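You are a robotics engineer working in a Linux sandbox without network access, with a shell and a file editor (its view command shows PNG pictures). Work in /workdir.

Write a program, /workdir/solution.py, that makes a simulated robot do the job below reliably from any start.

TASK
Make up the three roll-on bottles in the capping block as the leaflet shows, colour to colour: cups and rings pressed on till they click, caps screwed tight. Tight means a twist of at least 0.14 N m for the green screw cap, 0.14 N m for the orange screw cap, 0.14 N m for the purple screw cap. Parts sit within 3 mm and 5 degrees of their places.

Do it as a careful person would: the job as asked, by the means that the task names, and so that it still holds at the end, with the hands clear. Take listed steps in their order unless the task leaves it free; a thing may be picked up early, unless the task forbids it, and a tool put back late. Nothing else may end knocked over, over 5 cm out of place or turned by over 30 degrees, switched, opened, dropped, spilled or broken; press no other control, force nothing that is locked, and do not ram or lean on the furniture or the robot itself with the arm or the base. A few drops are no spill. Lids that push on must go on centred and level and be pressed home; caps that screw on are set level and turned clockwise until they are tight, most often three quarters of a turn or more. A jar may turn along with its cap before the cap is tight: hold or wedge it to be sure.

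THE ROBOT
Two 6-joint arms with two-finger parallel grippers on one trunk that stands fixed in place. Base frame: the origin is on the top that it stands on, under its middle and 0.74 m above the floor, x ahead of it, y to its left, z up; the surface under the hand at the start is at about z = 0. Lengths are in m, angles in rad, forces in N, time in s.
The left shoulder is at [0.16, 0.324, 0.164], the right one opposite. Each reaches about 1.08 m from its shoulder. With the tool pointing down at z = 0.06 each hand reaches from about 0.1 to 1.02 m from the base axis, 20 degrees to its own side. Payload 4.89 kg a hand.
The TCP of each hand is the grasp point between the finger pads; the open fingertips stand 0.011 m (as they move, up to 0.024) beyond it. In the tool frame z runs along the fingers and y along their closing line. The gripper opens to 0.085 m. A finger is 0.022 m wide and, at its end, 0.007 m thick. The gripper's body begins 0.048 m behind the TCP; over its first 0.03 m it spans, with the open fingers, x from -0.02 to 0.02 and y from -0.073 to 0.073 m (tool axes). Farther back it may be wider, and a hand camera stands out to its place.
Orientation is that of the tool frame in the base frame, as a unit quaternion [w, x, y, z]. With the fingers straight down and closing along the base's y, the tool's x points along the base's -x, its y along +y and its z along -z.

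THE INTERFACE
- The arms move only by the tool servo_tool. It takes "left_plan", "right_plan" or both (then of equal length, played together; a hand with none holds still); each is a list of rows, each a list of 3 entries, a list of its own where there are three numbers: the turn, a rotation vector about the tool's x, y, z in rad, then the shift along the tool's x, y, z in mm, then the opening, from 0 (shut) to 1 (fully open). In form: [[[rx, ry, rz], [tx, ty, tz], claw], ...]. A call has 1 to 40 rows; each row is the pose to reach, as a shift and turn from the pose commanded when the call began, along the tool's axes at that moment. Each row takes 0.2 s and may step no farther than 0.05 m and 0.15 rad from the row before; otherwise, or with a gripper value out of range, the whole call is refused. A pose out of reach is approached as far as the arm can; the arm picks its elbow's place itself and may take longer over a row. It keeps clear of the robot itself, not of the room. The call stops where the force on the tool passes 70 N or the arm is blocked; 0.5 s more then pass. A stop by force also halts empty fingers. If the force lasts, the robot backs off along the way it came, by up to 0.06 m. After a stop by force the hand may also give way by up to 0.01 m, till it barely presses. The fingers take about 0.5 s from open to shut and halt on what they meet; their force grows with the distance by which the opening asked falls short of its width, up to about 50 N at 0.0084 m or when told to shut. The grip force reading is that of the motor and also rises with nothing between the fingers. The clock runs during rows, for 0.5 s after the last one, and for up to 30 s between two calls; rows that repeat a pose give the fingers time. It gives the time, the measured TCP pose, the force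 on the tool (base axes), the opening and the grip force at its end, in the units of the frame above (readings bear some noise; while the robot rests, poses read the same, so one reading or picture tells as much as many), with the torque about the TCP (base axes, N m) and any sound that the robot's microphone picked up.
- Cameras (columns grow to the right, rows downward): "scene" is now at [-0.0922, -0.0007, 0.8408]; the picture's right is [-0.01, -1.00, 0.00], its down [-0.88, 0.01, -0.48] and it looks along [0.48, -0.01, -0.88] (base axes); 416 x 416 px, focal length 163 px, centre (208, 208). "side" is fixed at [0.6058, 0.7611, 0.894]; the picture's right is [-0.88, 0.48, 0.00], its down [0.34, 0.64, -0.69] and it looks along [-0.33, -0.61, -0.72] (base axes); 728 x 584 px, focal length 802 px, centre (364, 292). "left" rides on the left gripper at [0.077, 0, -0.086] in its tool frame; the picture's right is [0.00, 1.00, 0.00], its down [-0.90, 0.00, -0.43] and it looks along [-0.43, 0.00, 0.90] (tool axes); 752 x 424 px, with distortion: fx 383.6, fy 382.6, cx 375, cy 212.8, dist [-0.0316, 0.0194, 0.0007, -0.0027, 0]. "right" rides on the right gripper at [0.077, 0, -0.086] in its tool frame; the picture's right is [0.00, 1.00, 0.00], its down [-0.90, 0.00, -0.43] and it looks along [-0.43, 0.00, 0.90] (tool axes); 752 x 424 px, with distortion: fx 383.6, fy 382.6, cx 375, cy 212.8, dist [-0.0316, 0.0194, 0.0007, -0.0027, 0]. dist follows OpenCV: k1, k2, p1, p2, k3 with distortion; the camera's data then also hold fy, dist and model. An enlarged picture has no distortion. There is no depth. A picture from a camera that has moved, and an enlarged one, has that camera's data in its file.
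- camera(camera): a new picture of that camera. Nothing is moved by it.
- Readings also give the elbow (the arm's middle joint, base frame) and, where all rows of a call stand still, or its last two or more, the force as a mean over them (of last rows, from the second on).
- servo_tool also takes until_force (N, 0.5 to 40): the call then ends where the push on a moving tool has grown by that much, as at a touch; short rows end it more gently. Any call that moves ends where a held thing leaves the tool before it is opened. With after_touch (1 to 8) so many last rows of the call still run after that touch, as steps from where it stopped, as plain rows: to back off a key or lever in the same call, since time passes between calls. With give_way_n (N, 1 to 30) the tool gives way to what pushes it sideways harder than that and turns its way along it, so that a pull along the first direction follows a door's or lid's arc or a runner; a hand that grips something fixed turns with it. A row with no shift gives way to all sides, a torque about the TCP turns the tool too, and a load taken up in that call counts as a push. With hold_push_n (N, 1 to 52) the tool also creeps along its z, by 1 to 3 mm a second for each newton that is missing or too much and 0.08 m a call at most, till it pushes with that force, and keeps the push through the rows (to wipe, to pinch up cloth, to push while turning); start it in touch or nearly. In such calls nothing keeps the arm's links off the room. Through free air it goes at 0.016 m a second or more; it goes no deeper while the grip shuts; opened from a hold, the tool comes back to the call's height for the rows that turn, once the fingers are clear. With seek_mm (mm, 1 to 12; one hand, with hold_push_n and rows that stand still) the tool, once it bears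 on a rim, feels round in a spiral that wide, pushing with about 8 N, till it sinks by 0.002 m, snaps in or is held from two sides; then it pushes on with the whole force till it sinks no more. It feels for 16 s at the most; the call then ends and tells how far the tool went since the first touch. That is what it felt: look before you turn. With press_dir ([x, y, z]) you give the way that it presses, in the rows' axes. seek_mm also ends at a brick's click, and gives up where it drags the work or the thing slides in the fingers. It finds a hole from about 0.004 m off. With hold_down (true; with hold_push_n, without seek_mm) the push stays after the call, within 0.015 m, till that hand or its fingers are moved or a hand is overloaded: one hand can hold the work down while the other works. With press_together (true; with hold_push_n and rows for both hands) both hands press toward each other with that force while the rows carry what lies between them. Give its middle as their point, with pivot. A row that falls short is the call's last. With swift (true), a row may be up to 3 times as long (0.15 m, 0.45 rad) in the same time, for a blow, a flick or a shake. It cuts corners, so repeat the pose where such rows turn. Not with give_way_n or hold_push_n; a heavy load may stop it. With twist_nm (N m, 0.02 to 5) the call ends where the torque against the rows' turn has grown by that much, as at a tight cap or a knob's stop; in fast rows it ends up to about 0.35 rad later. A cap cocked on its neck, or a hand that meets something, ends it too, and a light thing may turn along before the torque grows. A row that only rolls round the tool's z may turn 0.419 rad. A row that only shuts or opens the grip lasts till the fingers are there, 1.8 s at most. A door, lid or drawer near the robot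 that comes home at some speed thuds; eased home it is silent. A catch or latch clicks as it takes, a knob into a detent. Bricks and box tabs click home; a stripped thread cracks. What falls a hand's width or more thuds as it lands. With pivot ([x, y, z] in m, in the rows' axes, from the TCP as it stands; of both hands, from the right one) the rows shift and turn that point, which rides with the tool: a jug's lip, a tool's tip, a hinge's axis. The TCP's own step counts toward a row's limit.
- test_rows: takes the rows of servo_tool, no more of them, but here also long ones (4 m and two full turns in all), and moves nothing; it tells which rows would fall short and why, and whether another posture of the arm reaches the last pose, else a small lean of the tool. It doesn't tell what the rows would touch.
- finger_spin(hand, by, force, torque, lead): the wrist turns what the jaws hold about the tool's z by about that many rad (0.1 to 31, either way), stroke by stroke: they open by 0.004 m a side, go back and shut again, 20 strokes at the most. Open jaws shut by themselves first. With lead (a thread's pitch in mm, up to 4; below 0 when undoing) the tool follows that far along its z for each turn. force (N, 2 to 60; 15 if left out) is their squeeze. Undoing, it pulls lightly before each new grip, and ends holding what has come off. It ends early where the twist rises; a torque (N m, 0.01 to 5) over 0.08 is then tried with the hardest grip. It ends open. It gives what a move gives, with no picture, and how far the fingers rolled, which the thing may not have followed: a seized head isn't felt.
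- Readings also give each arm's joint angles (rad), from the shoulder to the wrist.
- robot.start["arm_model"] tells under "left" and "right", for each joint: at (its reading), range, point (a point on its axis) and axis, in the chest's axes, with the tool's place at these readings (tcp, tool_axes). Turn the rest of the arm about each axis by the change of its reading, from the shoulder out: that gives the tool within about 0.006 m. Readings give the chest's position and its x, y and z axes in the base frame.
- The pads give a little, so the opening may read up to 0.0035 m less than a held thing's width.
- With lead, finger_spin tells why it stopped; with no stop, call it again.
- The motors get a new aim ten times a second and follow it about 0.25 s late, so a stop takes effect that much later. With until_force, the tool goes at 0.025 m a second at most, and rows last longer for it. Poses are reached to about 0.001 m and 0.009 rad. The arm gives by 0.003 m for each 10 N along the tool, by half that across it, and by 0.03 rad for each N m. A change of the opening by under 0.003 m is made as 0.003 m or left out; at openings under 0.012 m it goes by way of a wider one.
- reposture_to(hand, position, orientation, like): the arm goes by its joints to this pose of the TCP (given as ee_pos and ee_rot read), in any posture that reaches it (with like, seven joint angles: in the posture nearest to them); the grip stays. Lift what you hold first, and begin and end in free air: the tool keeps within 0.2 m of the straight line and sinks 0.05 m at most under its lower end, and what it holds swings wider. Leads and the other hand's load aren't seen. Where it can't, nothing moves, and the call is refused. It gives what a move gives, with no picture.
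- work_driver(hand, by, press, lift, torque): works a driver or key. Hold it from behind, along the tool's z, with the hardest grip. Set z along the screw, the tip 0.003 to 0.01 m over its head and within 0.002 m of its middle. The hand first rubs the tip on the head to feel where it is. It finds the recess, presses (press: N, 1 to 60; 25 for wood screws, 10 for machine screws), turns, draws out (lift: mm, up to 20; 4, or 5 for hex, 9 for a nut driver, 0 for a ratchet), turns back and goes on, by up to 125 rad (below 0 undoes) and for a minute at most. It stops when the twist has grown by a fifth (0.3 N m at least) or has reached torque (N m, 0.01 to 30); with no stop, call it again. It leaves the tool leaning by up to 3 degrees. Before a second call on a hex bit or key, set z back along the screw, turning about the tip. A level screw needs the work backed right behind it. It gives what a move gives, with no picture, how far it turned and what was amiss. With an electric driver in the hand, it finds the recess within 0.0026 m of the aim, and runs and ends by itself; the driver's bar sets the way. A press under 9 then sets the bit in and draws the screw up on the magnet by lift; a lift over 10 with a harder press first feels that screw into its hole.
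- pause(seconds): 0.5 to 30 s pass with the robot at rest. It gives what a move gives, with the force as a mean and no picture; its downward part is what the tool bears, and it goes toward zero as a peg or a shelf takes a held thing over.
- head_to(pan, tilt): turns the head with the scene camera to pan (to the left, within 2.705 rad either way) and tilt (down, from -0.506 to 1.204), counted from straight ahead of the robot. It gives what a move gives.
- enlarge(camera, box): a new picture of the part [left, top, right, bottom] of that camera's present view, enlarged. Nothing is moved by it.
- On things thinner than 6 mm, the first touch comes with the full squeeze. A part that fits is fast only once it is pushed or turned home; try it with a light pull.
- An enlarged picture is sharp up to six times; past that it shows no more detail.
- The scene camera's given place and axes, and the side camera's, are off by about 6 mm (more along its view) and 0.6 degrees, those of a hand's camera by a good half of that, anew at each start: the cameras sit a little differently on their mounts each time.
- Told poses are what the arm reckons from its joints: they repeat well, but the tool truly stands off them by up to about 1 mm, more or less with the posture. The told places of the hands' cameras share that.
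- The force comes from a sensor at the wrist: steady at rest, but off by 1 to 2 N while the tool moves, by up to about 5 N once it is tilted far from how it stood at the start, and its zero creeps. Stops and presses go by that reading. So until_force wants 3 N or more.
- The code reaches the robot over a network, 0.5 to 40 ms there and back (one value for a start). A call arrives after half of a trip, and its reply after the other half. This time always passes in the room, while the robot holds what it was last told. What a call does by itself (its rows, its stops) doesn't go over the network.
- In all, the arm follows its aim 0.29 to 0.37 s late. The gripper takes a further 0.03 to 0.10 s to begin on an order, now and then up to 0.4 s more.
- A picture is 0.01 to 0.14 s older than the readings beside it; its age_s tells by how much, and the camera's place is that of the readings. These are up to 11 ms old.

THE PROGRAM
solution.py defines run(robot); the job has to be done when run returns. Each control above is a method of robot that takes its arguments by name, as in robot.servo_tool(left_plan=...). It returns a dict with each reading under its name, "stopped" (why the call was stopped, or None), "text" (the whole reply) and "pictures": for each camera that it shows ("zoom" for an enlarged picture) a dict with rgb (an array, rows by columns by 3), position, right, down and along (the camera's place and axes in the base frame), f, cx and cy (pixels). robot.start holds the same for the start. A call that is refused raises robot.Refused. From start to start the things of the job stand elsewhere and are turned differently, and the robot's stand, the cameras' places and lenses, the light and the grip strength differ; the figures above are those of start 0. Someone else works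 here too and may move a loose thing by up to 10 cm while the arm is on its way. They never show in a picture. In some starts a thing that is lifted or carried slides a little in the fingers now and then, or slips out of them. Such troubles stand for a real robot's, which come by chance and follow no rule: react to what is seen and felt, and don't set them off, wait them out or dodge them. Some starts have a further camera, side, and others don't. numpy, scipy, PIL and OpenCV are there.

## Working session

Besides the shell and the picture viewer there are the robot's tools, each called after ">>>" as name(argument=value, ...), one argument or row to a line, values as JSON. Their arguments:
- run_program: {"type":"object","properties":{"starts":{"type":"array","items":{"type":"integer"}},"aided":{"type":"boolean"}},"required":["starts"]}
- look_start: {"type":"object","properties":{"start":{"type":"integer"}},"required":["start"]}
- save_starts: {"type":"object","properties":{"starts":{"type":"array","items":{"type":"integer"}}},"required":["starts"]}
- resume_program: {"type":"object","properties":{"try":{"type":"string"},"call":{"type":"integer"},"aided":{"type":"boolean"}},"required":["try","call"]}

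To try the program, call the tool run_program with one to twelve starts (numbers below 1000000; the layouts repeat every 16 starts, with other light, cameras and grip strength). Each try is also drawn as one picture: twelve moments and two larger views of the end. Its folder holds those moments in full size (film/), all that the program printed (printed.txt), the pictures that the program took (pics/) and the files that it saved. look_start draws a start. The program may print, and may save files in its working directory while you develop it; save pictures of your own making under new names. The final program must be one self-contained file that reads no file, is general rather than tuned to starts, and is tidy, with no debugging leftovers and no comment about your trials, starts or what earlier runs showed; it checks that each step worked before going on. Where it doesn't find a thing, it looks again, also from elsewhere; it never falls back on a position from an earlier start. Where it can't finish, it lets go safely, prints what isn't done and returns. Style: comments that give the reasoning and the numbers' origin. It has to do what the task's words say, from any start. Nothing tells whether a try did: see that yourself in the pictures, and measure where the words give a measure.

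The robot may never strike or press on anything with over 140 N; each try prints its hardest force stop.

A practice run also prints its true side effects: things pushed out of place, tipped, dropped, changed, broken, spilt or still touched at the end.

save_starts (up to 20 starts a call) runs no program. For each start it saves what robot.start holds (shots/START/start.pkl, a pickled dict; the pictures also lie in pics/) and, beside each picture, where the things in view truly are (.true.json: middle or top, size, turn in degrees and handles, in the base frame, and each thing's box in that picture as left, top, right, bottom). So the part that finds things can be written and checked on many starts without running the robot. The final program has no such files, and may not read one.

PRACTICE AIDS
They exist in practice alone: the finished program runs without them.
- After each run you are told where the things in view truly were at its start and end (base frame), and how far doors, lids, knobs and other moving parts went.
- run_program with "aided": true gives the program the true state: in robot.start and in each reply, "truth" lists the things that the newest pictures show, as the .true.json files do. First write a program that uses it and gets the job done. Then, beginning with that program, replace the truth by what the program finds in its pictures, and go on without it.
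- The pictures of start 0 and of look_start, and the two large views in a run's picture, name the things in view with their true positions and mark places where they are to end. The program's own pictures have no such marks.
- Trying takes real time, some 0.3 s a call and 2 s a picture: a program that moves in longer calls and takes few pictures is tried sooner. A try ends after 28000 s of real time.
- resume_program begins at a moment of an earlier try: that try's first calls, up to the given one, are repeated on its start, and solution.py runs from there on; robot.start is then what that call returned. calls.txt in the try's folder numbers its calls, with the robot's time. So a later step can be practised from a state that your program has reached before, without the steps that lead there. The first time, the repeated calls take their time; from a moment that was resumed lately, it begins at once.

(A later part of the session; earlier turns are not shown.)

```bash
cd /workdir && cat dev/p1_vision.py | head -420
```

```text
"""Makes up three roll-on bottles in the capping block: bottles, cups, balls, rings, caps.

Everything is found with the two hand cameras, by fitting the parts' known shapes to the
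edges in their pictures.  Lengths are in metres unless a name or comment says millimetres.
"""
from collections import namedtuple
from functools import lru_cache
from itertools import product

import cv2
import numpy as np
from scipy.ndimage import gaussian_filter1d, maximum_filter1d
from scipy.optimize import least_squares
from scipy.spatial.transform import Rotation

MM = 1e-3
DEG = np.pi / 180
UP = np.array([0.0, 0.0, 1.0])
DOWN = np.diag([-1.0, 1.0, -1.0])   # tool axes with the fingers down, closing along the base's y
COLOURS = ("green", "orange", "purple")
MAT = 8 * MM                        # the top of the parts' mats; the bench is at z = 0


# ---------------------------------------------------------------- geometry

def turn(vector):
    return Rotation.from_rotvec(vector).as_matrix()


def rotvec(matrix):
    return Rotation.from_matrix(matrix).as_rotvec()


def yaw(angle):
    return turn([0.0, 0.0, angle])


def pitch(angle):
    return turn([0.0, angle, 0.0])


def unit(vectors):
    return vectors / (np.linalg.norm(vectors, axis=-1, keepdims=True) + 1e-12)


def flat(vector):
    """The length of a vector seen from above."""
    return float(np.hypot(vector[0], vector[1]))


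def wrapped(angle):
    return (angle + np.pi) % (2 * np.pi) - np.pi


def lean_of(axis):
    """The smallest turn, as a rotation vector, that takes the vertical into this axis."""
    return unit(np.cross(UP, axis)) * np.arccos(np.clip(axis[2], -1, 1))


class Pose(namedtuple("Pose", "p R")):
    """A frame: its origin and its axes (columns) in the frame that it is given in."""

    def out(self, points):
        return points @ self.R.T + self.p

    def into(self, points):
        return (points - self.p) @ self.R

    def __matmul__(self, other):
        return Pose(self.out(other.p), self.R @ other.R)

    def inverse(self):
        return Pose(-self.p @ self.R, self.R.T)

    def shifted(self, by):
        return Pose(self.p + by, self.R)

    def along(self, by):
        return self.shifted(by * self.R[:, 2])

    def tilt(self):
        return float(np.arccos(np.clip(self.R[2, 2], -1, 1)))

    def heading(self):
        return float(np.arctan2(self.R[1, 0], self.R[0, 0]))


def standing(x, y, z, heading=0.0):
    return Pose(np.array([x, y, z], float), yaw(heading))


def slack(x=0.0, y=0.0, z=0.0, about_x=0.0, about_y=0.0, about_z=0.0):
    """How far a thing may be from where it is thought to be, given in mm and degrees."""
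    return np.array([x * MM, y * MM, z * MM, about_x * DEG, about_y * DEG, about_z * DEG])


def rectangle(half_x, half_y, corner=0.0):
    """Points counter-clockwise round a rectangle with rounded corners, and the piece of line that each stands for."""
    points, pieces = [], []
    x, y = half_x - corner, half_y - corner
    for u, s in product(np.linspace(-0.85, 0.85, 12), (-1, 1)):
        points += [[s * half_x, u * y, 0], [u * x, s * half_y, 0]]
        pieces += [[0, s * y / 6, 0], [-s * x / 6, 0, 0]]
    for a in (np.arange(16) + 0.5) * np.pi / 8 if corner else ():
        c, s = np.cos(a), np.sin(a)
        points.append([np.sign(c) * x + corner * c, np.sign(s) * y + corner * s, 0])
        pieces.append(np.array([-s, c, 0]) * corner * np.pi / 8)
    return np.array(points), np.array(pieces, float)


# ---------------------------------------------------------------- the things' shapes

class Shape:
    """A section swept round the z axis; the origin is the middle of the part's foot.

    The section is a list of (radius, height) in mm, counter-clockwise.  A third entry of 1 makes
    that ring the bottle's flattened oval: a superellipse, with the radius along y.
    """
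    GRID = 10                       # cells per mm of the picture of the section that answers `contains`
    FLATTEN, POWER = 33 / 46, 3.23  # the oval's depth over its width, and its exponent

    def __init__(self, section):
        rows = np.array([tuple(row) + (0.0,) * (3 - len(row)) for row in section], float)
        self.height = rows[:, 1].max() * MM
        outer = rows[:rows[:, 1].argmax() + 1]
        self.ovals = outer[:, 1] * MM, outer[:, 2]
        self._mesh(rows * [MM, MM, 1])
        self.radius = np.hypot(*self.corners[:, :2].T).max()
        cells = np.zeros((int(rows[:, 1].max() + 3) * self.GRID, int(rows[:, 0].max() + 3) * self.GRID), np.uint8)
        cv2.fillPoly(cells, [np.round((rows[:, :2] + [0, 1]) * self.GRID).astype(np.int32)], 1)
        # Shrunk by 0.2 mm, so that a line of sight that grazes a face doesn't count as hidden.
        self.cells = cv2.erode(cells, np.ones((5, 5), np.uint8)) > 0

    def _radius(self, x, y, oval):
        power = 2 + oval * (self.POWER - 2)
        return (np.abs(x / (1 + oval * (self.FLATTEN - 1))) ** power + np.abs(y) ** power) ** (1 / power)

    def _mesh(self, rows):
        angles = np.arange(64) * np.pi / 32
        x, y = np.cos(angles), np.sin(angles)
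        reach = rows[:, :1] / self._radius(x, y, rows[:, 2:])
        v = np.dstack([reach * x, reach * y, np.broadcast_to(rows[:, 1:2], reach.shape)])
        beside, above = np.roll(v, -1, 1), np.roll(v, -1, 0)
        across = np.roll(beside, -1, 0)
        self.faces = np.stack([v, beside, across, above], 2)
        self.areas = np.cross(across - v, above - beside) / 2
        self.normals = unit(self.areas)
        self.corners = v.reshape(-1, 3)
        # Two faces that meet at more than 33 degrees are lit differently enough to show an edge.
        self.creases = (self.normals * np.roll(self.normals, 1, 0)).sum(2) < np.cos(33 * DEG)

    def contains(self, points):
        radius = self._radius(points[..., 0], points[..., 1], np.interp(points[..., 2], *self.ovals))
        i = np.clip(np.round((points[..., 2] / MM + 1) * self.GRID), 0, self.cells.shape[0] - 1)
        j = np.clip(np.round(radius / MM * self.GRID), 0, self.cells.shape[1] - 1)
        return self.cells[i.astype(int), j.astype(int)]

    def lines(self, eye):
        """The outlines and creases that face an eye in the part's frame: the middles of short pieces, and the pieces.

        Seen from the eye, each piece runs so that the plastic's colour is on its left.
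        """
        front = (self.normals * (eye - self.faces.mean(2))).sum(2) > 0
        v, beside, above = self.faces[:, :, 0], self.faces[:, :, 1], self.faces[:, :, 3]
        below = np.roll(front, 1, 0)
        ring = ((front != below) | (self.creases & front)) & (np.linalg.norm(beside - v, axis=2) > 0.1 * MM)
        points, pieces = [(v + beside)[ring] / 2], [np.where(below[..., None], v - beside, beside - v)[ring]]
        side = (front != np.roll(front, 1, 1)) & self.normals.any(2)
        for a, b in zip(np.where(front[..., None], above, v)[side], np.where(front[..., None], v, above)[side]):
            count = max(int(round(np.linalg.norm(b - a) / (1.5 * MM))), 1)
            points.append(a + np.outer((np.arange(count) + 0.5) / count, b - a))
            pieces.append(np.tile((b - a) / count, (count, 1)))
        return np.vstack(points), np.vstack(pieces)

    def patches(self, eye):
        """Points spread over the faces that face an eye, and the area that each stands for."""
        faces, areas = self.faces[:, ::4], self.areas[:, ::4]
        low, high = faces[:, :, :2].mean(2), faces[:, :, 2:].mean(2)
        points = np.vstack([(low + u * (high - low)).reshape(-1, 3) for u in (0.17, 0.5, 0.83)])
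        shown = 4 / 3 * (np.tile(areas.reshape(-1, 3), (3, 1)) * unit(eye - points)).sum(1)
        return points[shown > 0], shown[shown > 0]

    def coloured(self, points):
        return np.ones(len(points), bool)


class Bottle(Shape):
    """Has a white label round its -x side, and looks white inside."""
    HALF, LOW, HIGH = 17.6, 10.2, 54.4      # the label's half width and its edges' heights, mm

    def _wrap(self, points):
        y = points[:, 1]
        x = -23.1 * self.FLATTEN * (1 - np.abs(y / 23.1) ** self.POWER) ** (1 / self.POWER)
        return np.c_[x, y, points[:, 0] + (self.LOW + self.HIGH) / 2] * MM

    def lines(self, eye):
        points, pieces = super().lines(eye)
        edge, along = rectangle((self.HIGH - self.LOW) / 2, self.HALF)
        label = self._wrap(edge)
        return np.vstack([points, label]), np.vstack([pieces, label - self._wrap(edge + along)])

    def coloured(self, points):
        x, y, z = points.T / MM
        label = (x < 0) & (np.abs(y) < self.HALF) & (z > self.LOW) & (z < self.HIGH)
        return ~label & ~((np.hypot(x, y) < 11) & (z > 60))


class Ball(Shape):
    """Is white, so any colour is outside its outline."""

    def lines(self, eye):
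        points, pieces = super().lines(eye)
        return points, -pieces


# Sections measured on enlarged side views and close-ups of the parts.
SHAPES = {
    "bottle": Bottle([(0, 0, 1), (21, 0, 1), (22.2, 1.5, 1), (23, 4, 1), (23, 30, 1), (23, 56, 1), (22, 62.5, 1),
                      (19, 66, 1), (14.15, 66.2), (14.15, 69.5), (14.7, 71), (14.7, 76), (14.15, 77.5), (14.15, 80),
                      (11.45, 80), (11.45, 68.5), (0, 68.5)]),
    "cup": Shape([(8, 0), (10.3, 0), (11, 1), (11, 9), (14.35, 9), (14.35, 14.5), (12.4, 14.5), (12.4, 19.3),
                  (11.8, 19.9), (10.4, 19.9), (10.4, 14.35), (3.85, 9.8), (3.85, 9), (8, 9)]),
    "ball": Ball([(10 * np.sin(a), 10 - 10 * np.cos(a)) for a in np.linspace(0, np.pi, 21)]),
    "ring": Shape([(12.9, 0), (14.65, 0), (14.65, 8.6), (11.5, 11.1), (8.8, 11.1), (12.9, 5.5)]),
    "cap": Shape([(15.3, 0), (18.15, 0), (18.15, 35.2), (17.3, 38.7), (15.9, 40.4), (14.1, 41.7), (7, 43.6), (0, 44),
                  (0, 42), (15.3, 36)]),
}


class Block:
    """The capping block.  Its origin is on the bench under the middle pocket; x points away from the labels."""
    HALF = np.array([0.058, 0.124])
    PITCH, FLOOR = 78 * MM, 14 * MM         # from pocket to pocket; the height of a pocket's floor
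    LABEL = -36 * MM                        # the labels' x; they measure 20 by 60 mm
    radius, height = 0.137, 36 * MM

    def contains(self, points):
        return (np.abs(points[..., :2]) < self.HALF).all(-1) & (points[..., 2] < self.height - 0.5 * MM)

    def label(self, slot):
        return np.array([self.LABEL, slot * self.PITCH, self.height])

    def lines(self, eye):
        label, pocket = rectangle(9.85 * MM, 29.7 * MM), rectangle(17.5 * MM, 24 * MM, 7.4 * MM)
        points = [np.vstack([label[0] + self.label(slot), pocket[0] + self.label(slot) * [0, 1, 1]])
                  for slot in (-1, 0, 1)]
        return np.vstack(points), np.vstack([label[1], pocket[1]] * 3)


BLOCK = Block()


def tip_depth(opening):
    """How far the fingertips stand beyond the TCP: they swing on links 57 mm long."""
    return -0.0325 + np.sqrt(0.05715 ** 2 - (0.5 * opening - 0.0056) ** 2)


class Fingers:
    """The pads and their links, in the tool's frame, as something that hides what lies behind it."""
    radius, height = 0.09, 0.0

    def __init__(self, opening):
        self.half, self.tip = opening / 2, tip_depth(opening)

    def contains(self, points):
        x, y, back = np.abs(points[..., 0]), np.abs(points[..., 1]) - self.half, self.tip - points[..., 2]
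        pad = (x < 0.012) & (y > -0.0006) & (y < 0.0085) & (back > -0.001)
        link = (x < 0.012) & (y > 0) & (y < 0.015) & (back > 0.005)
        knuckle = (x < 0.021) & (y > -0.001) & (y < 0.045) & (back > 0.033)
        return pad | link | knuckle


def hidden(points, eye, solids):
    """Which points an eye can't see for the solids, a list of (shape, pose)."""
    result = np.zeros(len(points), bool)
    ways = unit(eye - points)
    for shape, pose in solids:
        middle, reach = pose.out(UP * shape.height / 2), np.hypot(shape.radius, shape.height / 2)
        along = ((middle - points) * ways).sum(1)
        near = ~result & (np.linalg.norm(points + along[:, None] * ways - middle, axis=1) < reach)
        if near.any():
            steps = np.clip(along[near, None] + np.linspace(-reach, reach, 90), 0.3 * MM, None)
            result[near] = shape.contains(pose.into(points[near, None] + steps[..., None] * ways[near, None])).any(1)
    return result


# ---------------------------------------------------------------- pictures

def sample(image, pixels):
    grid = pixels.astype(np.float32).reshape(len(pixels), -1, 2)
    values = cv2.remap(image, grid[..., 0], grid[..., 1], cv2.INTER_LINEAR, borderMode=cv2.BORDER_REPLICATE)
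    return values.reshape(pixels.shape[:-1] + image.shape[2:])


def white_of(rgb):
    """The colour of the light: that of the brightest pale things in view (bench, block, labels)."""
    pixels = cv2.blur(rgb.astype(np.float32), (3, 3))[::4, ::4].reshape(-1, 3)
    pale = pixels[(pixels.min(1) > 0.55 * pixels.max(1)) & (pixels.max(1) < 250)]
    white = np.median(pale[pale.sum(1) >= np.percentile(pale.sum(1), 80)], 0)
    return white / white.mean()


class View:
    """A picture with its camera.  `mount` is how far the camera truly sits from its told place."""

    def __init__(self, picture, mount, white, fingers):
        self.picture, self.rgb = picture, picture["rgb"].astype(np.float32)
        self.size = np.array(self.rgb.shape[1::-1])
        axes = np.array([picture["right"], picture["down"], picture["along"]]).T
        self.told = Pose(np.array(picture["position"], float), turn(rotvec(axes)))
        self.f = np.array([picture["f"], picture.get("fy", picture["f"])])
        self.centre = np.array([picture["cx"], picture["cy"]]) - 0.5    # told from the first pixel's corner
        self.dist = np.array(picture.get("dist", np.zeros(5)), float)
        self.remount(mount)
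        self.fingers = fingers
        self.balanced = cv2.GaussianBlur(self.rgb, (0, 0), 1.0) / white.astype(np.float32)
        self.tints = {}
        self.vivid = cv2.GaussianBlur(np.max([self.tint(colour) for colour in COLOURS], 0), (0, 0), 1.0)

    def remount(self, mount):
        self.camera = self.told @ Pose(mount[:3], turn(mount[3:6]))
        self.eye = self.camera.p

    def project(self, points):
        q = self.camera.into(points)
        x, y = (np.clip(q[..., k] / np.maximum(q[..., 2], MM), -3, 3) for k in (0, 1))
        k1, k2, p1, p2, k3 = self.dist
        r2 = x * x + y * y
        grow = 1 + np.minimum(r2, 2) * (k1 + np.minimum(r2, 2) * (k2 + np.minimum(r2, 2) * k3))
        bent = [x * grow + 2 * p1 * x * y + p2 * (r2 + 2 * x * x), y * grow + p1 * (r2 + 2 * y * y) + 2 * p2 * x * y]
        return np.stack(bent, -1) * self.f + self.centre

    def on_level(self, pixels, z):
        """Where the pixels' lines of sight meet the level z."""
        plain = cv2.undistortPoints(((pixels - self.centre) / self.f).reshape(-1, 1, 2), np.eye(3), self.dist)[:, 0]
        rays = np.c_[plain, np.ones(len(plain))] @ self.camera.R.T
        places = self.eye + rays * (z - self.eye[2]) / np.minimum(rays[:, 2:], -0.05)
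        return places.reshape(pixels.shape[:-1] + (3,))

    def within(self, pixels, margin=4):
        return ((pixels > margin) & (pixels < self.size - 1 - margin)).all(-1)

    def sees(self, points, solids):
        return self.within(self.project(points)) & ~hidden(points, self.eye, [self.fingers, *solids])

    def scale(self, points):
        """Pixels per metre at these points."""
        return self.f[0] / self.camera.into(points)[..., 2]

    def tint(self, colour):
        """About 1 on plastic of that colour, lit or shaded, and 0 on everything otherwise coloured."""
        if colour not in self.tints:
            r, g, b = np.moveaxis(self.balanced, -1, 0)
            top = self.balanced.max(-1) + 6     # the 6 keeps the grain of black things from counting as colour
            if colour == "white":
                raw = np.minimum(1.2 - 4 * (top - 6 - self.balanced.min(-1)) / top, 2 * top / np.percentile(top, 95))
            elif colour == "green":
                raw = (g - np.maximum(r, b)) / top / 0.4
            elif colour == "purple":
                raw = np.minimum(b - g, 3 * (r - g)) / top / 0.5
            else:
                raw = np.minimum(r - b, 2 * (r - g)) / top / 0.8
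            self.tints[colour] = np.clip((raw - 0.2) / 0.5, 0, 1).astype(np.float32)
        return self.tints[colour]

    def slopes(self, blur):
        """The products of the picture's slopes (xx, xy, yy), summed over the colours."""
        soft = cv2.GaussianBlur(self.rgb, (0, 0), blur)
        x, y = (cv2.Sobel(soft, -1, *order, scale=blur / 8) for order in ((1, 0), (0, 1)))
        return np.dstack([(x * x).sum(2), (x * y).sum(2), (y * y).sum(2)])

    def normals(self, points, pieces):
        """For pieces of line: their pixels, their normals (to the left) and their shares of the whole length."""
        pixels = self.project(points)
        along = self.project(points + pieces) - pixels
        lengths = np.linalg.norm(along, axis=1)
        return pixels, unit(along[:, ::-1] * [1, -1]), lengths / lengths.sum()

    def colour_is_left(self, pixels, normal):
        """False where a line through the pixels has colour on its right only.  Flanks are pale, so a little counts."""
        return 0.15 + 3 * sample(self.vivid, pixels + 2 * normal) > sample(self.vivid, pixels - 2 * normal)

    def edges(self, points, pieces, reach):
        """For each point of a line: the best edge within `reach` pixels, the line's normal and a weight."""
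        pixels, normal, _ = self.normals(points, pieces)
        along = normal[:, ::-1] * [-1, 1]
        steps = np.arange(-int(2 * reach) - 7, int(2 * reach) + 8) / 2
        strip = pixels[:, None] + steps[:, None] * normal[:, None]
        profile = np.mean([sample(self.rgb, strip + k * along[:, None]) for k in np.arange(-2, 3)], 0)
        slope = 2 * np.linalg.norm(gaussian_filter1d(profile, 1.8, axis=1, order=1), axis=2)[:, 5:-5]
        steps = steps[6:-6]
        middle = slope[:, 1:-1]
        score = middle * (middle >= slope[:, :-2]) * (middle > slope[:, 2:]) * np.exp(-0.5 * (steps / reach) ** 2)
        score *= self.colour_is_left(strip[:, 6:-6], normal[:, None])
        rows, best = np.arange(len(score)), score.argmax(1)
        a, b, c = (slope[rows, best + k] for k in range(3))
        found = (score.max(1) > 0) & self.within(pixels)
        offset = np.where(found, steps[best] + 0.25 * (a - c) / np.minimum(a - 2 * b + c, -1e-6), 0)
        # Grain makes slopes of up to 2 levels a pixel; from 6 on an edge is certain.
        return pixels + offset[:, None] * normal, normal, found * np.clip((b - 2) / 4, 0, 1)

    def lines(self, solids, others):
        """Points and pieces of the solids' lines that are in view, in the base frame."""
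        each = [(pose, *shape.lines(pose.into(self.eye))) for shape, pose in solids]
        points = np.vstack([pose.out(points) for pose, points, _ in each])
        pieces = np.vstack([pieces @ pose.R.T for pose, _, pieces in each])
        seen = self.sees(points, [*solids, *others])
        return points[seen], pieces[seen]

    def patches(self, shape, pose, others):
        """Of a part's patches in view: pixels, areas in pixels, which are coloured, and their share of its face."""
        points, areas = shape.patches(pose.into(self.eye))
        placed = pose.out(points)
        outer = ~hidden(placed, self.eye, [(shape, pose)])
        seen = outer & self.sees(placed, others)
        slant = unit(placed[seen] - self.eye) @ self.camera.R[:, 2]
        return (self.project(placed[seen]), areas[seen] * self.scale(placed[seen]) ** 2 / slant,
                shape.coloured(points[seen]), areas[seen].sum() / areas[outer].sum())

    def cover(self, shape, pose, colour, others=()):
```

```bash
cd /workdir && sed -n 420,729p dev/p1_vision.py
```

```text
    def cover(self, shape, pose, colour, others=()):
        """The share of a part that is in view, and the share of that which has the colour it should have."""
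        pixels, areas, coloured, share = self.patches(shape, pose, others)
        if not len(pixels):
            return 0.0, 0.0
        return share, np.average((sample(self.tint(colour), pixels) > 0.4) == coloured, weights=areas)


# ---------------------------------------------------------------- fitting shapes to pictures

Fit = namedtuple("Fit", "pose agree")


def motion(solids, axes, change):
    """A shift along, and turn about, the given axes through the first solid's middle."""
    shape, pose = solids[0]
    pivot, R = pose.out(UP * shape.height / 2), turn(axes @ change[3:])
    return Pose(pivot + axes @ change[:3] - R @ pivot, R)


def carried(solids, by):
    return [(shape, by @ pose) for shape, pose in solids]


def fit(view, solids, doubt, others=(), axes=np.eye(3), start=np.zeros(6), reach=1.2 * MM):
    """Lays the lines of solids that are fixed to each other on the picture's edges.

    `doubt` is their slack along `axes`.  Gives the first one's pose and the share of the lines that
    have an edge within a pixel.
    """
    doubt = np.maximum(doubt, 1e-7)
    x, agree = start / doubt, 0.0
    first = max(reach * view.scale(solids[0][1].p), 2.5)
    for pixels in (*np.geomspace(first, 2.0, 3), 2.0):
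        now = motion(solids, axes, x * doubt)
        points, pieces = view.lines(carried(solids, now), others)
        if len(points) < 12:
            return Fit(now @ solids[0][1], 0.0)
        edge, normal, weight = view.edges(points, pieces, pixels)
        share, points = view.normals(points, pieces)[2], now.into(points)

        def misses(x):
            return ((view.project(motion(solids, axes, x * doubt).out(points)) - edge) * normal).sum(1)

        miss = misses(x)
        jacobian = np.stack([(misses(x + 0.01 * e) - miss) / 0.01 for e in np.eye(6)], 1)
        step = np.zeros(6)
        for width in np.geomspace(pixels, pixels / 3, 5):
            # Neighbouring points err together, so all of them count as some 25 of 0.3 pixels each.
            w = weight / (1 + ((miss + jacobian @ step) / width) ** 2) ** 2 * 25 * share / 0.3 ** 2
            step = -np.linalg.solve(jacobian.T @ (w[:, None] * jacobian) + np.eye(6), jacobian.T @ (w * miss) + x)
        x = x + step
        agree = share @ (weight / (1 + ((miss + jacobian @ step) / 1.2) ** 4) - ~view.colour_is_left(edge, normal))
    return Fit(motion(solids, axes, x * doubt) @ solids[0][1], agree)


def find(view, solids, doubt, others=(), axes=np.eye(3)):
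    """As `fit`, but also from the best poses of a grid out to twice the slack, as a part has many like edges."""
    best = fit(view, solids, doubt, others, axes)
    points, pieces = view.lines(solids, others)
    if len(points) < 12:
        return best
    some = slice(None, None, 1 + len(points) // 120)
    pixels, normal, share = view.normals(points[some], pieces[some])
    flows = 1e4 * (np.array([view.project(motion(solids, axes, 1e-4 * e).out(points[some])) for e in np.eye(6)]) - pixels)
    # A step of the grid moves the lines sideways by 0.9 mm; the edges are blurred to meet them.
    scale = view.scale(solids[0][1].p)
    step = 0.9 * MM * scale / np.sqrt((flows * normal).sum(2) ** 2 @ share + 1e-6)
    cells = np.array(list(product(*(range(-n, n + 1) for n in (2 * doubt / step).astype(int)))))
    slopes, (x, y), scores = view.slopes(max(1.0, 0.4 * MM * scale)), normal.T, []
    for some_cells in np.array_split(cells, 1 + len(cells) // 2000):
        moved = pixels + np.tensordot(some_cells * step, flows, 1)
        xx, xy, yy = np.moveaxis(sample(slopes, moved), -1, 0)
        # Near 1 on an edge that runs along the line, whatever its contrast above the grain's.
        across = (xx * x * x + 2 * xy * x * y + yy * y * y) / (xx + yy + 16)
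        scores.append(view.colour_is_left(moved, normal) * across @ share)
    scores = np.concatenate(scores)
    for _ in range(min(3, len(cells) - 1)):
        cell = cells[scores.argmax()]
        scores[np.abs(cells - cell).max(1) <= 1] = 0
        other = fit(view, solids, doubt, others, axes, cell * step)
        best = other if other.agree > best.agree + 0.03 else best
    return best


# ---------------------------------------------------------------- finding things anew

class Thing(namedtuple("Thing", "kind colour pose score sure", defaults=(1.0, True))):
    """A part that has been seen.  It isn't `sure` while it may have fallen over and has had no close look."""

    @property
    def solid(self):
        return SHAPES[self.kind], self.pose

    @property
    def middle(self):
        return self.pose.out(UP * SHAPES[self.kind].height / 2)

    @property
    def corners(self):
        return self.pose.out(SHAPES[self.kind].corners)

    @property
    def fallen(self):
        """Up to 25 degrees off upright, as on a mat's edge, a part can still be gripped as if it stood."""
        return self.pose.tilt() > 25 * DEG

    @property
    def facing(self):
        """The heading that a tool must have (or the opposite one) to grip it; None where any will do."""
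        x, y, z = self.pose.R[:, 2]
        if abs(z) < np.cos(25 * DEG):
            return float(np.arctan2(y, x))
        return self.pose.heading() if self.kind == "bottle" else None

    def resting(self, view, level):
        """The part moved along its line of sight, which a picture tells least well, till it rests on the level."""
        sight = view.eye - self.middle
        return self._replace(pose=self.pose.shifted(sight * (level - self.corners[:, 2].min()) / sight[2]))


Blob = namedtuple("Blob", "colour centre area span mask known")


def blobs(view, colour, known, bridge=0):
    """The patches of a colour outside the known ones; pieces less than `bridge` pixels apart count as one.

    They lack the pixel by which blur spreads a colour over the dark mats.
    """
    outer = ((view.tint(colour) > 0.6) & (known == 0)).astype(np.uint8)
    inner = cv2.erode(outer, cv2.getStructuringElement(cv2.MORPH_CROSS, (3, 3)))
    pieces = cv2.dilate(outer, np.ones((bridge, bridge), np.uint8)) if bridge else inner
    numbers = cv2.connectedComponents(pieces)[1] * inner
    masks = [numbers == k for k in np.flatnonzero(np.bincount(numbers.ravel()) > 100) if k]
    return [Blob(colour, pixels.mean(0), len(pixels), spanned(pixels), mask.astype(np.float32), known)
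            for mask in masks for pixels in [np.argwhere(mask)[:, ::-1]]]


def overlap(view, blob, shape, pose, others, reach=0):
    """The share of their joint area that a blob and a part's coloured faces have in common.

    The part may be shifted in the picture by `reach` pixels; gives also that shift.
    """
    pixels, areas, coloured, share = view.patches(shape, pose, others)
    if share < 0.5:
        return 0.0, np.zeros(2)
    areas = areas * coloured * (sample(blob.known, pixels) == 0)
    shifts = np.array(list(product(np.linspace(-reach, reach, 9), repeat=2)))
    common = sample(blob.mask, pixels + shifts[:, None]) @ areas - 0.01 * np.linalg.norm(shifts, axis=1)
    return common.max() / (areas.sum() + blob.area - common.max()), shifts[common.argmax()]


def spanned(points):
    """The area of the points' convex hull."""
    return max(cv2.contourArea(cv2.convexHull(points.astype(np.float32))), 1.0)


def lay_on(view, blob, kind, R, others, by_block):
    """A guess that a blob is such a part, turned by R.  By the block, its size has to tell how high it rests."""
    shape = SHAPES[kind]
    middle = R @ UP * shape.height / 2
    lowest, level = middle[2] - (shape.corners @ R[2]).min(), MAT / 2
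    centre = view.on_level(blob.centre, lowest + level)
    if by_block:
        size = spanned(view.project(Pose(centre - middle, R).out(shape.corners))) / blob.span
        level = np.clip(level + (view.eye[2] - centre[2]) * (1 - np.sqrt(size)), level, 0.11)
        level = BLOCK.height if abs(level - BLOCK.height) < 0.012 else level
        centre = view.on_level(blob.centre, lowest + level)
    for reach in (0.4, 0.1):
        score, shift = overlap(view, blob, shape, Pose(centre - middle, R), others, reach * np.sqrt(blob.area))
        centre = view.on_level(view.project(centre) + shift, lowest + level)
    return Thing(kind, blob.colour, Pose(centre - middle, R), score)


def attitudes(kind, tilt):
    """A part's axes at that tilt from upright (in degrees), facing all ways."""
    on_end = tilt % 180 == 0
    headings = range(0, 360, 20 if not on_end else 10 if kind == "bottle" else 360)
    rolls = range(0, 360, 90) if kind == "bottle" and not on_end else [0]
    return [yaw(heading * DEG) @ pitch(tilt * DEG) @ yaw(roll * DEG) for heading, roll in product(headings, rolls)]


def apart(first, second):
    """The angle between two parts' attitudes; a round part's turn about its own axis doesn't count."""
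    between = first.pose.inverse() @ second.pose
    return np.linalg.norm(rotvec(between.R)) if first.kind == "bottle" else between.tilt()


def identify(view, blob, kinds, tilts, others, by_block=False):
    """The part that a blob most likely is: rough guesses by its area, then the likeliest by their lines."""
    guesses = []
    for kind, tilt in product(kinds, tilts):
        turned = [lay_on(view, blob, kind, R, others, by_block) for R in attitudes(kind, tilt)]
        # A part's two ends fill much the same area, so the best guess that faces elsewhere is kept too.
        for _ in range(2):
            if turned:
                guesses.append(max(turned, key=lambda thing: thing.score))
                turned = [thing for thing in turned if apart(thing, guesses[-1]) > 50 * DEG]
    least = max(0.4, 0.7 * max(guess.score for guess in guesses))
    things = [Thing(None, blob.colour, None, 0.0)]
    for guess in guesses:
        if guess.score >= least:
            sight = turn(lean_of(unit(view.eye - guess.middle)))
            if guess.pose.tilt() % np.pi < DEG:
                doubt, axes = slack(3, 3, 5, about_z=7 * (guess.kind == "bottle")), np.eye(3)
            else:
                doubt, axes = slack(1.5, 1.5, 6, 8, 8, 6), sight
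            shape = SHAPES[guess.kind]
            pose, agree = find(view, [guess.solid], doubt, others, axes)
            # Any round shape fits a blob's outline, so a guess counts for more the more line it accounts for.
            points, pieces = view.lines([(shape, pose)], others)
            length = np.linalg.norm(view.project(points + pieces) - view.project(points), axis=1).sum()
            agree *= np.sqrt(length / np.sqrt(4 * np.pi * blob.area))
            # Parts mostly rest on end or on their side, which decides where the picture doesn't.
            agree *= 1 if abs(wrapped(4 * pose.tilt())) < 4 * 5 * DEG else 0.85
            things.append(guess._replace(pose=pose, score=agree * overlap(view, blob, shape, pose, others)[0] ** 2))
    return max(things, key=lambda thing: thing.score)


def spot_balls(view, others, level):
    """Balls, which may be as pale as the bench: each edge votes for the centres that it could lie round."""
    slopes = view.slopes(1.2)
    strength = slopes[..., 0] + slopes[..., 2]
    rows, columns = np.nonzero(strength > 9)
    xx, xy, yy = slopes[rows, columns].T
    angle = np.arctan2(2 * xy, xx - yy) / 2
    pixels, normal = np.c_[columns, rows].astype(float), np.c_[np.cos(angle), np.sin(angle)]
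    level += 0.011
    # Away from the picture's middle a ball is drawn out along the radius.
    stretch = np.sqrt(1 + (((pixels - view.centre) / view.f * normal).sum(1)) ** 2)
    radius = 0.01 * view.scale(view.on_level(pixels, level)) * stretch
    votes = np.zeros(strength.shape, np.float32)
    for sign in (-1, 1):
        at = np.round(pixels + sign * radius[:, None] * normal).astype(int)
        inside = view.within(at)
        np.add.at(votes, (at[inside, 1], at[inside, 0]), 1 / np.maximum(radius[inside], 6))
    votes = cv2.GaussianBlur(votes, (0, 0), 2.5) * cv2.blur(view.tint("white"), (15, 15))
    balls = []
    for _ in range(8):
        peak = cv2.minMaxLoc(votes)[3]
        cv2.circle(votes, peak, 15, 0, -1)
        guess = Pose(view.on_level(np.array(peak, float), level) - 0.01 * UP, np.eye(3))
        pose, agree = fit(view, [(SHAPES["ball"], guess)], slack(3, 3, 4), others, reach=2.5 * MM)
        seen, right = view.cover(SHAPES["ball"], pose, "white", others)
        if seen > 0.8:
            balls.append(Thing("ball", "white", pose, agree * right))
    return balls


def spot_labels(view):
    """The middles of the block's labels by their colours: flat patches of about 60 by 20 mm at its top."""
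    labels = {}
    for colour in COLOURS:
        for blob in blobs(view, colour, 0, bridge=5):     # the white lettering all but cuts a label in two
            places = view.on_level(np.argwhere(blob.mask)[:, ::-1], BLOCK.height)
            patch = cv2.convexHull((places[:, :2] / MM).astype(np.float32))
            middle, sides, _ = cv2.minAreaRect(patch)
            square = cv2.contourArea(patch) > 0.88 * sides[0] * sides[1]
            if square and 52 < max(sides) < 63 and 13 < min(sides) < 22:    # a blob lacks its rim
                labels[colour] = np.r_[np.array(middle) * MM, BLOCK.height]
    return labels


def block_from(labels, slots):
    """The block's pose from two or more labels whose slots (-1, 0, 1 along its y) are known, or None."""
    ordered = sorted(labels, key=slots.get)
    if len(ordered) < 2:
        return None
    along = labels[ordered[-1]] - labels[ordered[0]]
    R = yaw(np.arctan2(-along[0], along[1]))
    places = np.array([labels[colour] - R @ BLOCK.label(slots[colour]) for colour in ordered])
    return Pose(places.mean(0), R) if np.ptp(places, axis=0).max() < 8 * MM else None


def calibrate(views, block, slots, others):
    """The camera's true mount and the block's pose, from views of the block at several heights and turns.

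    Gives also the worst view's agreement, which is poor if the block was moved between them.
    """
    doubt = slack(4, 4, 4, 0.4, 0.4, 0.4)   # the makers' figures for a hand camera's mount
    x = np.r_[np.zeros(6), block.p[:2], block.heading()]

    def posed(x):
        for view in views:
            view.remount(x)
        return standing(x[6], x[7], 0.0, x[8])

    def solve(misses, x, width):
        return least_squares(lambda x: np.concatenate([*misses(posed(x)), width * x[:6] / doubt]), x,
                             x_scale=MM, loss="cauchy", f_scale=width).x

    posed(x)
    marks = [(view, BLOCK.label(slots[colour]), view.project(label))
             for view in views for colour, label in spot_labels(view).items()]
    x = solve(lambda pose: [view.project(pose.out(point)) - pixel for view, point, pixel in marks], x, 3.0)
    for reach in (6, 4, 2, 2):
        pose, found = posed(x), []
        for view in views:
            points, pieces = view.lines([(BLOCK, pose)], others)
            if len(points) < 12:
                return x[:6], pose, 0.0
            found.append((view, pose.into(points), *view.edges(points, pieces, reach)))

        def misses(pose):
            return [((view.project(pose.out(points)) - edge) * normal).sum(1) * (weight > 0.3)
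                    for view, points, edge, normal, weight in found]

        x = solve(misses, x, 0.3)
    agree = min(np.mean((np.abs(miss) < 1.5) * seen[-1]) for miss, seen in zip(misses(posed(x)), found))
    return x[:6], posed(x), agree
```

```bash
cd /workdir && cat dev/p2_arm.py
```

```text
# ---------------------------------------------------------------- the arms

OPEN = 0.085                        # the gripper's full opening


class Trouble(Exception):
    """A step didn't go as it should: the job looks again and tries anew."""


class Lost(Trouble):
    """A part isn't to be found anywhere, so trying anew is of no use."""


class Rig:
    """The robot, its latest readings and the clicks that it has heard."""

    def __init__(self, robot):
        self.robot, self.reading, self.clicks = robot, robot.start, 0

    def call(self, control, **arguments):
        try:
            reply = getattr(self.robot, control)(**arguments)
        except self.robot.Refused as refusal:
            raise Trouble(f"{control} was refused: {refusal}") from refusal
        if "left_ee_pos" in reply:
            self.reading = reply
        self.clicks += "snap" in str(reply.get("heard"))
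        return reply


def posture(heading, lean=0.0):
    """Tool axes with a level closing line.  At heading 0 the camera is on the robot's side; a lean raises it."""
    return yaw(heading) @ pitch(lean) @ DOWN


def heading_of(tool):
    return float(np.arctan2(-tool.R[0, 1], tool.R[1, 1]))


def lean_in(tool):
    return float(np.arctan2(tool.R[2, 0], -tool.R[2, 2]))


@lru_cache
def hull(opening):
    """Points all over the fingers, their links, the gripper's body, the flange and the camera, in the tool's frame."""
    half, tip = opening / 2, tip_depth(opening)
    boxes = [((-0.011, 0.011), (half, half + 0.008), (tip - 0.012, tip)),
             ((-0.011, 0.011), (half, half + 0.016), (tip - 0.043, tip - 0.012)),
             ((-0.02, 0.02), (half, half + 0.03), (-0.048, tip - 0.043)),
             ((-0.02, 0.02), (0, 0.073), (-0.078, -0.048)),
             ((-0.04, 0.04), (0, 0.05), (-0.29, -0.078)),
             ((0.04, 0.1), (0, 0.025), (-0.115, -0.072))]
    points = np.vstack([list(product(*(np.linspace(a, b, 2 + int((b - a) / 0.018)) for a, b in box))) for box in boxes])
    return np.vstack([points, points * [1, -1, 1]])


class Arm:
    """One arm with its gripper and its camera."""
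    # From the arm model: TCP to wrist, wrist to the joint at the forearm's end, and its offset from the arm's plane.
    WRIST, LINK, OFFSET = 0.242, 0.1, 0.133
    ROLL = 2.85                     # of the last joint's 3.05 rad either way, this much is used

    def __init__(self, rig, side):
        self.rig, self.side = rig, side
        self.sign = 1 if side == "left" else -1
        start = rig.robot.start
        self.base = start["chest position"] + np.array(start["arm_model"][side]["point"][0]) @ start["chest axes"]
        self.mount, self.white = np.zeros(6), np.ones(3)
        self.claw = min(self.read("opening"), OPEN)
        # Rows count from the commanded pose, which isn't told: `aim` is the reckoning of it.
        self.aim, self.free_moves = self.pose, 1
        self.lens = None

    def read(self, name):
        return self.rig.reading[f"{self.side}_{name}"]

    @property
    def pose(self):
        axes = Rotation.from_quat(np.roll(self.read("ee_rot"), -1)).as_matrix()
        return Pose(np.array(self.read("ee_pos"), float), axes)

    def bearing(self, tool):
        """The direction of the arm's plane at a tool pose; an upright tool at that heading is in mid roll."""
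        wrist = tool.along(-self.WRIST).p - self.base
        return np.arctan2(wrist[1], wrist[0]) + self.sign * np.arcsin(min(1.0, self.OFFSET / flat(wrist)))

    def link(self, tool):
        """The direction from the joint at the forearm's end to the wrist, and that joint's axis, to the left."""
        axis = yaw(self.bearing(tool))[:, 1]
        return unit(np.cross(tool.R[:, 2], axis)), axis

    def roll(self, tool):
        x, y, _ = self.link(tool)[0] @ tool.R
        return np.arctan2(-y, -x)

    def bulk(self, tool, opening):
        """Points all over the hand and the housing at the forearm's end, which is 0.09 m thick and 0.24 m long."""
        link, axis = self.link(tool)
        joint = tool.along(-self.WRIST).p - self.LINK * link
        rim = 0.045 * np.array([link, -link, np.cross(link, axis), np.cross(axis, link)])
        housing = joint + rim + np.linspace(-0.053, 0.187, 9)[:, None, None] * self.sign * axis
        return np.vstack([tool.out(hull(opening)), housing.reshape(-1, 3)])

    def between(self, first, last, step, angle=0.14):
        """Poses along a straight line; the heading goes the way round that the wrist can roll."""
        a, b = (self.bearing(tool) + self.roll(tool) for tool in (first, last))
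        a, b = a + wrapped(heading_of(first) - a), b + wrapped(heading_of(last) - b)
        level = yaw(-a) @ first.R
        swing = rotvec(level.T @ yaw(-b) @ last.R)
        count = 1 + int(max(np.linalg.norm(last.p - first.p) / step, (abs(b - a) + np.linalg.norm(swing)) / angle))
        return [Pose(first.p + u * (last.p - first.p), yaw(a + u * (b - a)) @ level @ turn(u * swing))
                for u in np.arange(1, count + 1) / count]

    def through(self, goals, *steps):
        return [pose for first, last in zip((self.aim, *goals), goals) for pose in self.between(first, last, *steps)]

    def rows(self, poses):
        return {self.side + "_plan": [[rotvec(self.aim.R.T @ pose.R).tolist(), (self.aim.into(pose.p) / MM).tolist(),
                                       float(self.claw / OPEN)] for pose in poses]}

    def play(self, poses, **options):
        """Runs the poses as rows, and tells whether the hand got to the last one."""
        reply = self.rig.call("servo_tool", **self.rows(poses), **options)
        arrived = not reply["stopped"] and not any("out of reach" in key for key in reply)
        now, goal = self.pose, poses[-1]
        if not arrived or "hold_push_n" in options or np.linalg.norm(now.p - goal.p) > 2.5 * MM:
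            self.aim, self.free_moves = now, 0
        else:
            # Each move ends up to a millimetre off by chance, so the reckoning follows the mean of several.
            self.free_moves += 1
            share = max(1 / self.free_moves, 0.25)
            self.aim = Pose(goal.p + share * (now.p - goal.p), goal.R @ turn(share * rotvec(goal.R.T @ now.R)))
        return arrived

    def move(self, *goals, step=0.035, **options):
        """Goes through the goals and comes to rest at the last, unless it is stopped."""
        poses = self.through(goals, step) + [goals[-1]] * 2
        return all(self.play(poses[k:k + 40], **options) for k in range(0, len(poses), 40))

    def go(self, *goals, **options):
        if not self.move(*goals, **options):
            raise Trouble(f"the {self.side} hand was stopped on its way")

    def feel(self, goal, force):
        """Moves slowly toward the goal, and tells whether it met that force on the way."""
        return not self.move(goal, step=2 * MM, until_force=force)

    def reach(self, goal):
        """Goes gently down round a part.  A touch in the last 3 mm is the fingertips on what it stands on."""
        if not self.move(goal, step=5 * MM, until_force=6):
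            if np.linalg.norm(self.pose.p - goal.p) > 3 * MM:
                raise Trouble("the fingers meet something")
            self.go(self.aim.shifted(MM * UP))

    def grip(self, opening):
        self.claw = float(np.clip(opening, 0, OPEN))
        self.play([self.aim] * 3)

    def reaches(self, *goals):
        return "every row is in reach" in self.rig.call("test_rows", **self.rows(self.through(goals, 1.0, 1.5)))["text"]

    def view(self, picture):
        return View(picture, self.mount, self.white, (Fingers(self.read("opening")), self.pose))

    def look(self):
        view = self.view(self.rig.call("camera", camera=self.side)["pictures"][self.side])
        self.lens = view, self.pose
        return view

    def look_at(self, things, spare=8 * MM):
        """An enlarged picture of the things.  The last wide picture tells where in the camera's field they are."""
        wide, tool = self.lens
        points = tool.out(self.pose.into(np.vstack([thing.corners for thing in things])))
        pixels, spare = wide.project(points), spare * wide.scale(points).max()
        low = np.clip(pixels.min(0) - spare, 0, wide.size - 80)
        high = np.clip(pixels.max(0) + spare, low + 80, wide.size)
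        box = [int(value) for value in (*low, *high)]
        return self.view(self.rig.call("enlarge", camera=self.side, box=box)["pictures"]["zoom"])
```

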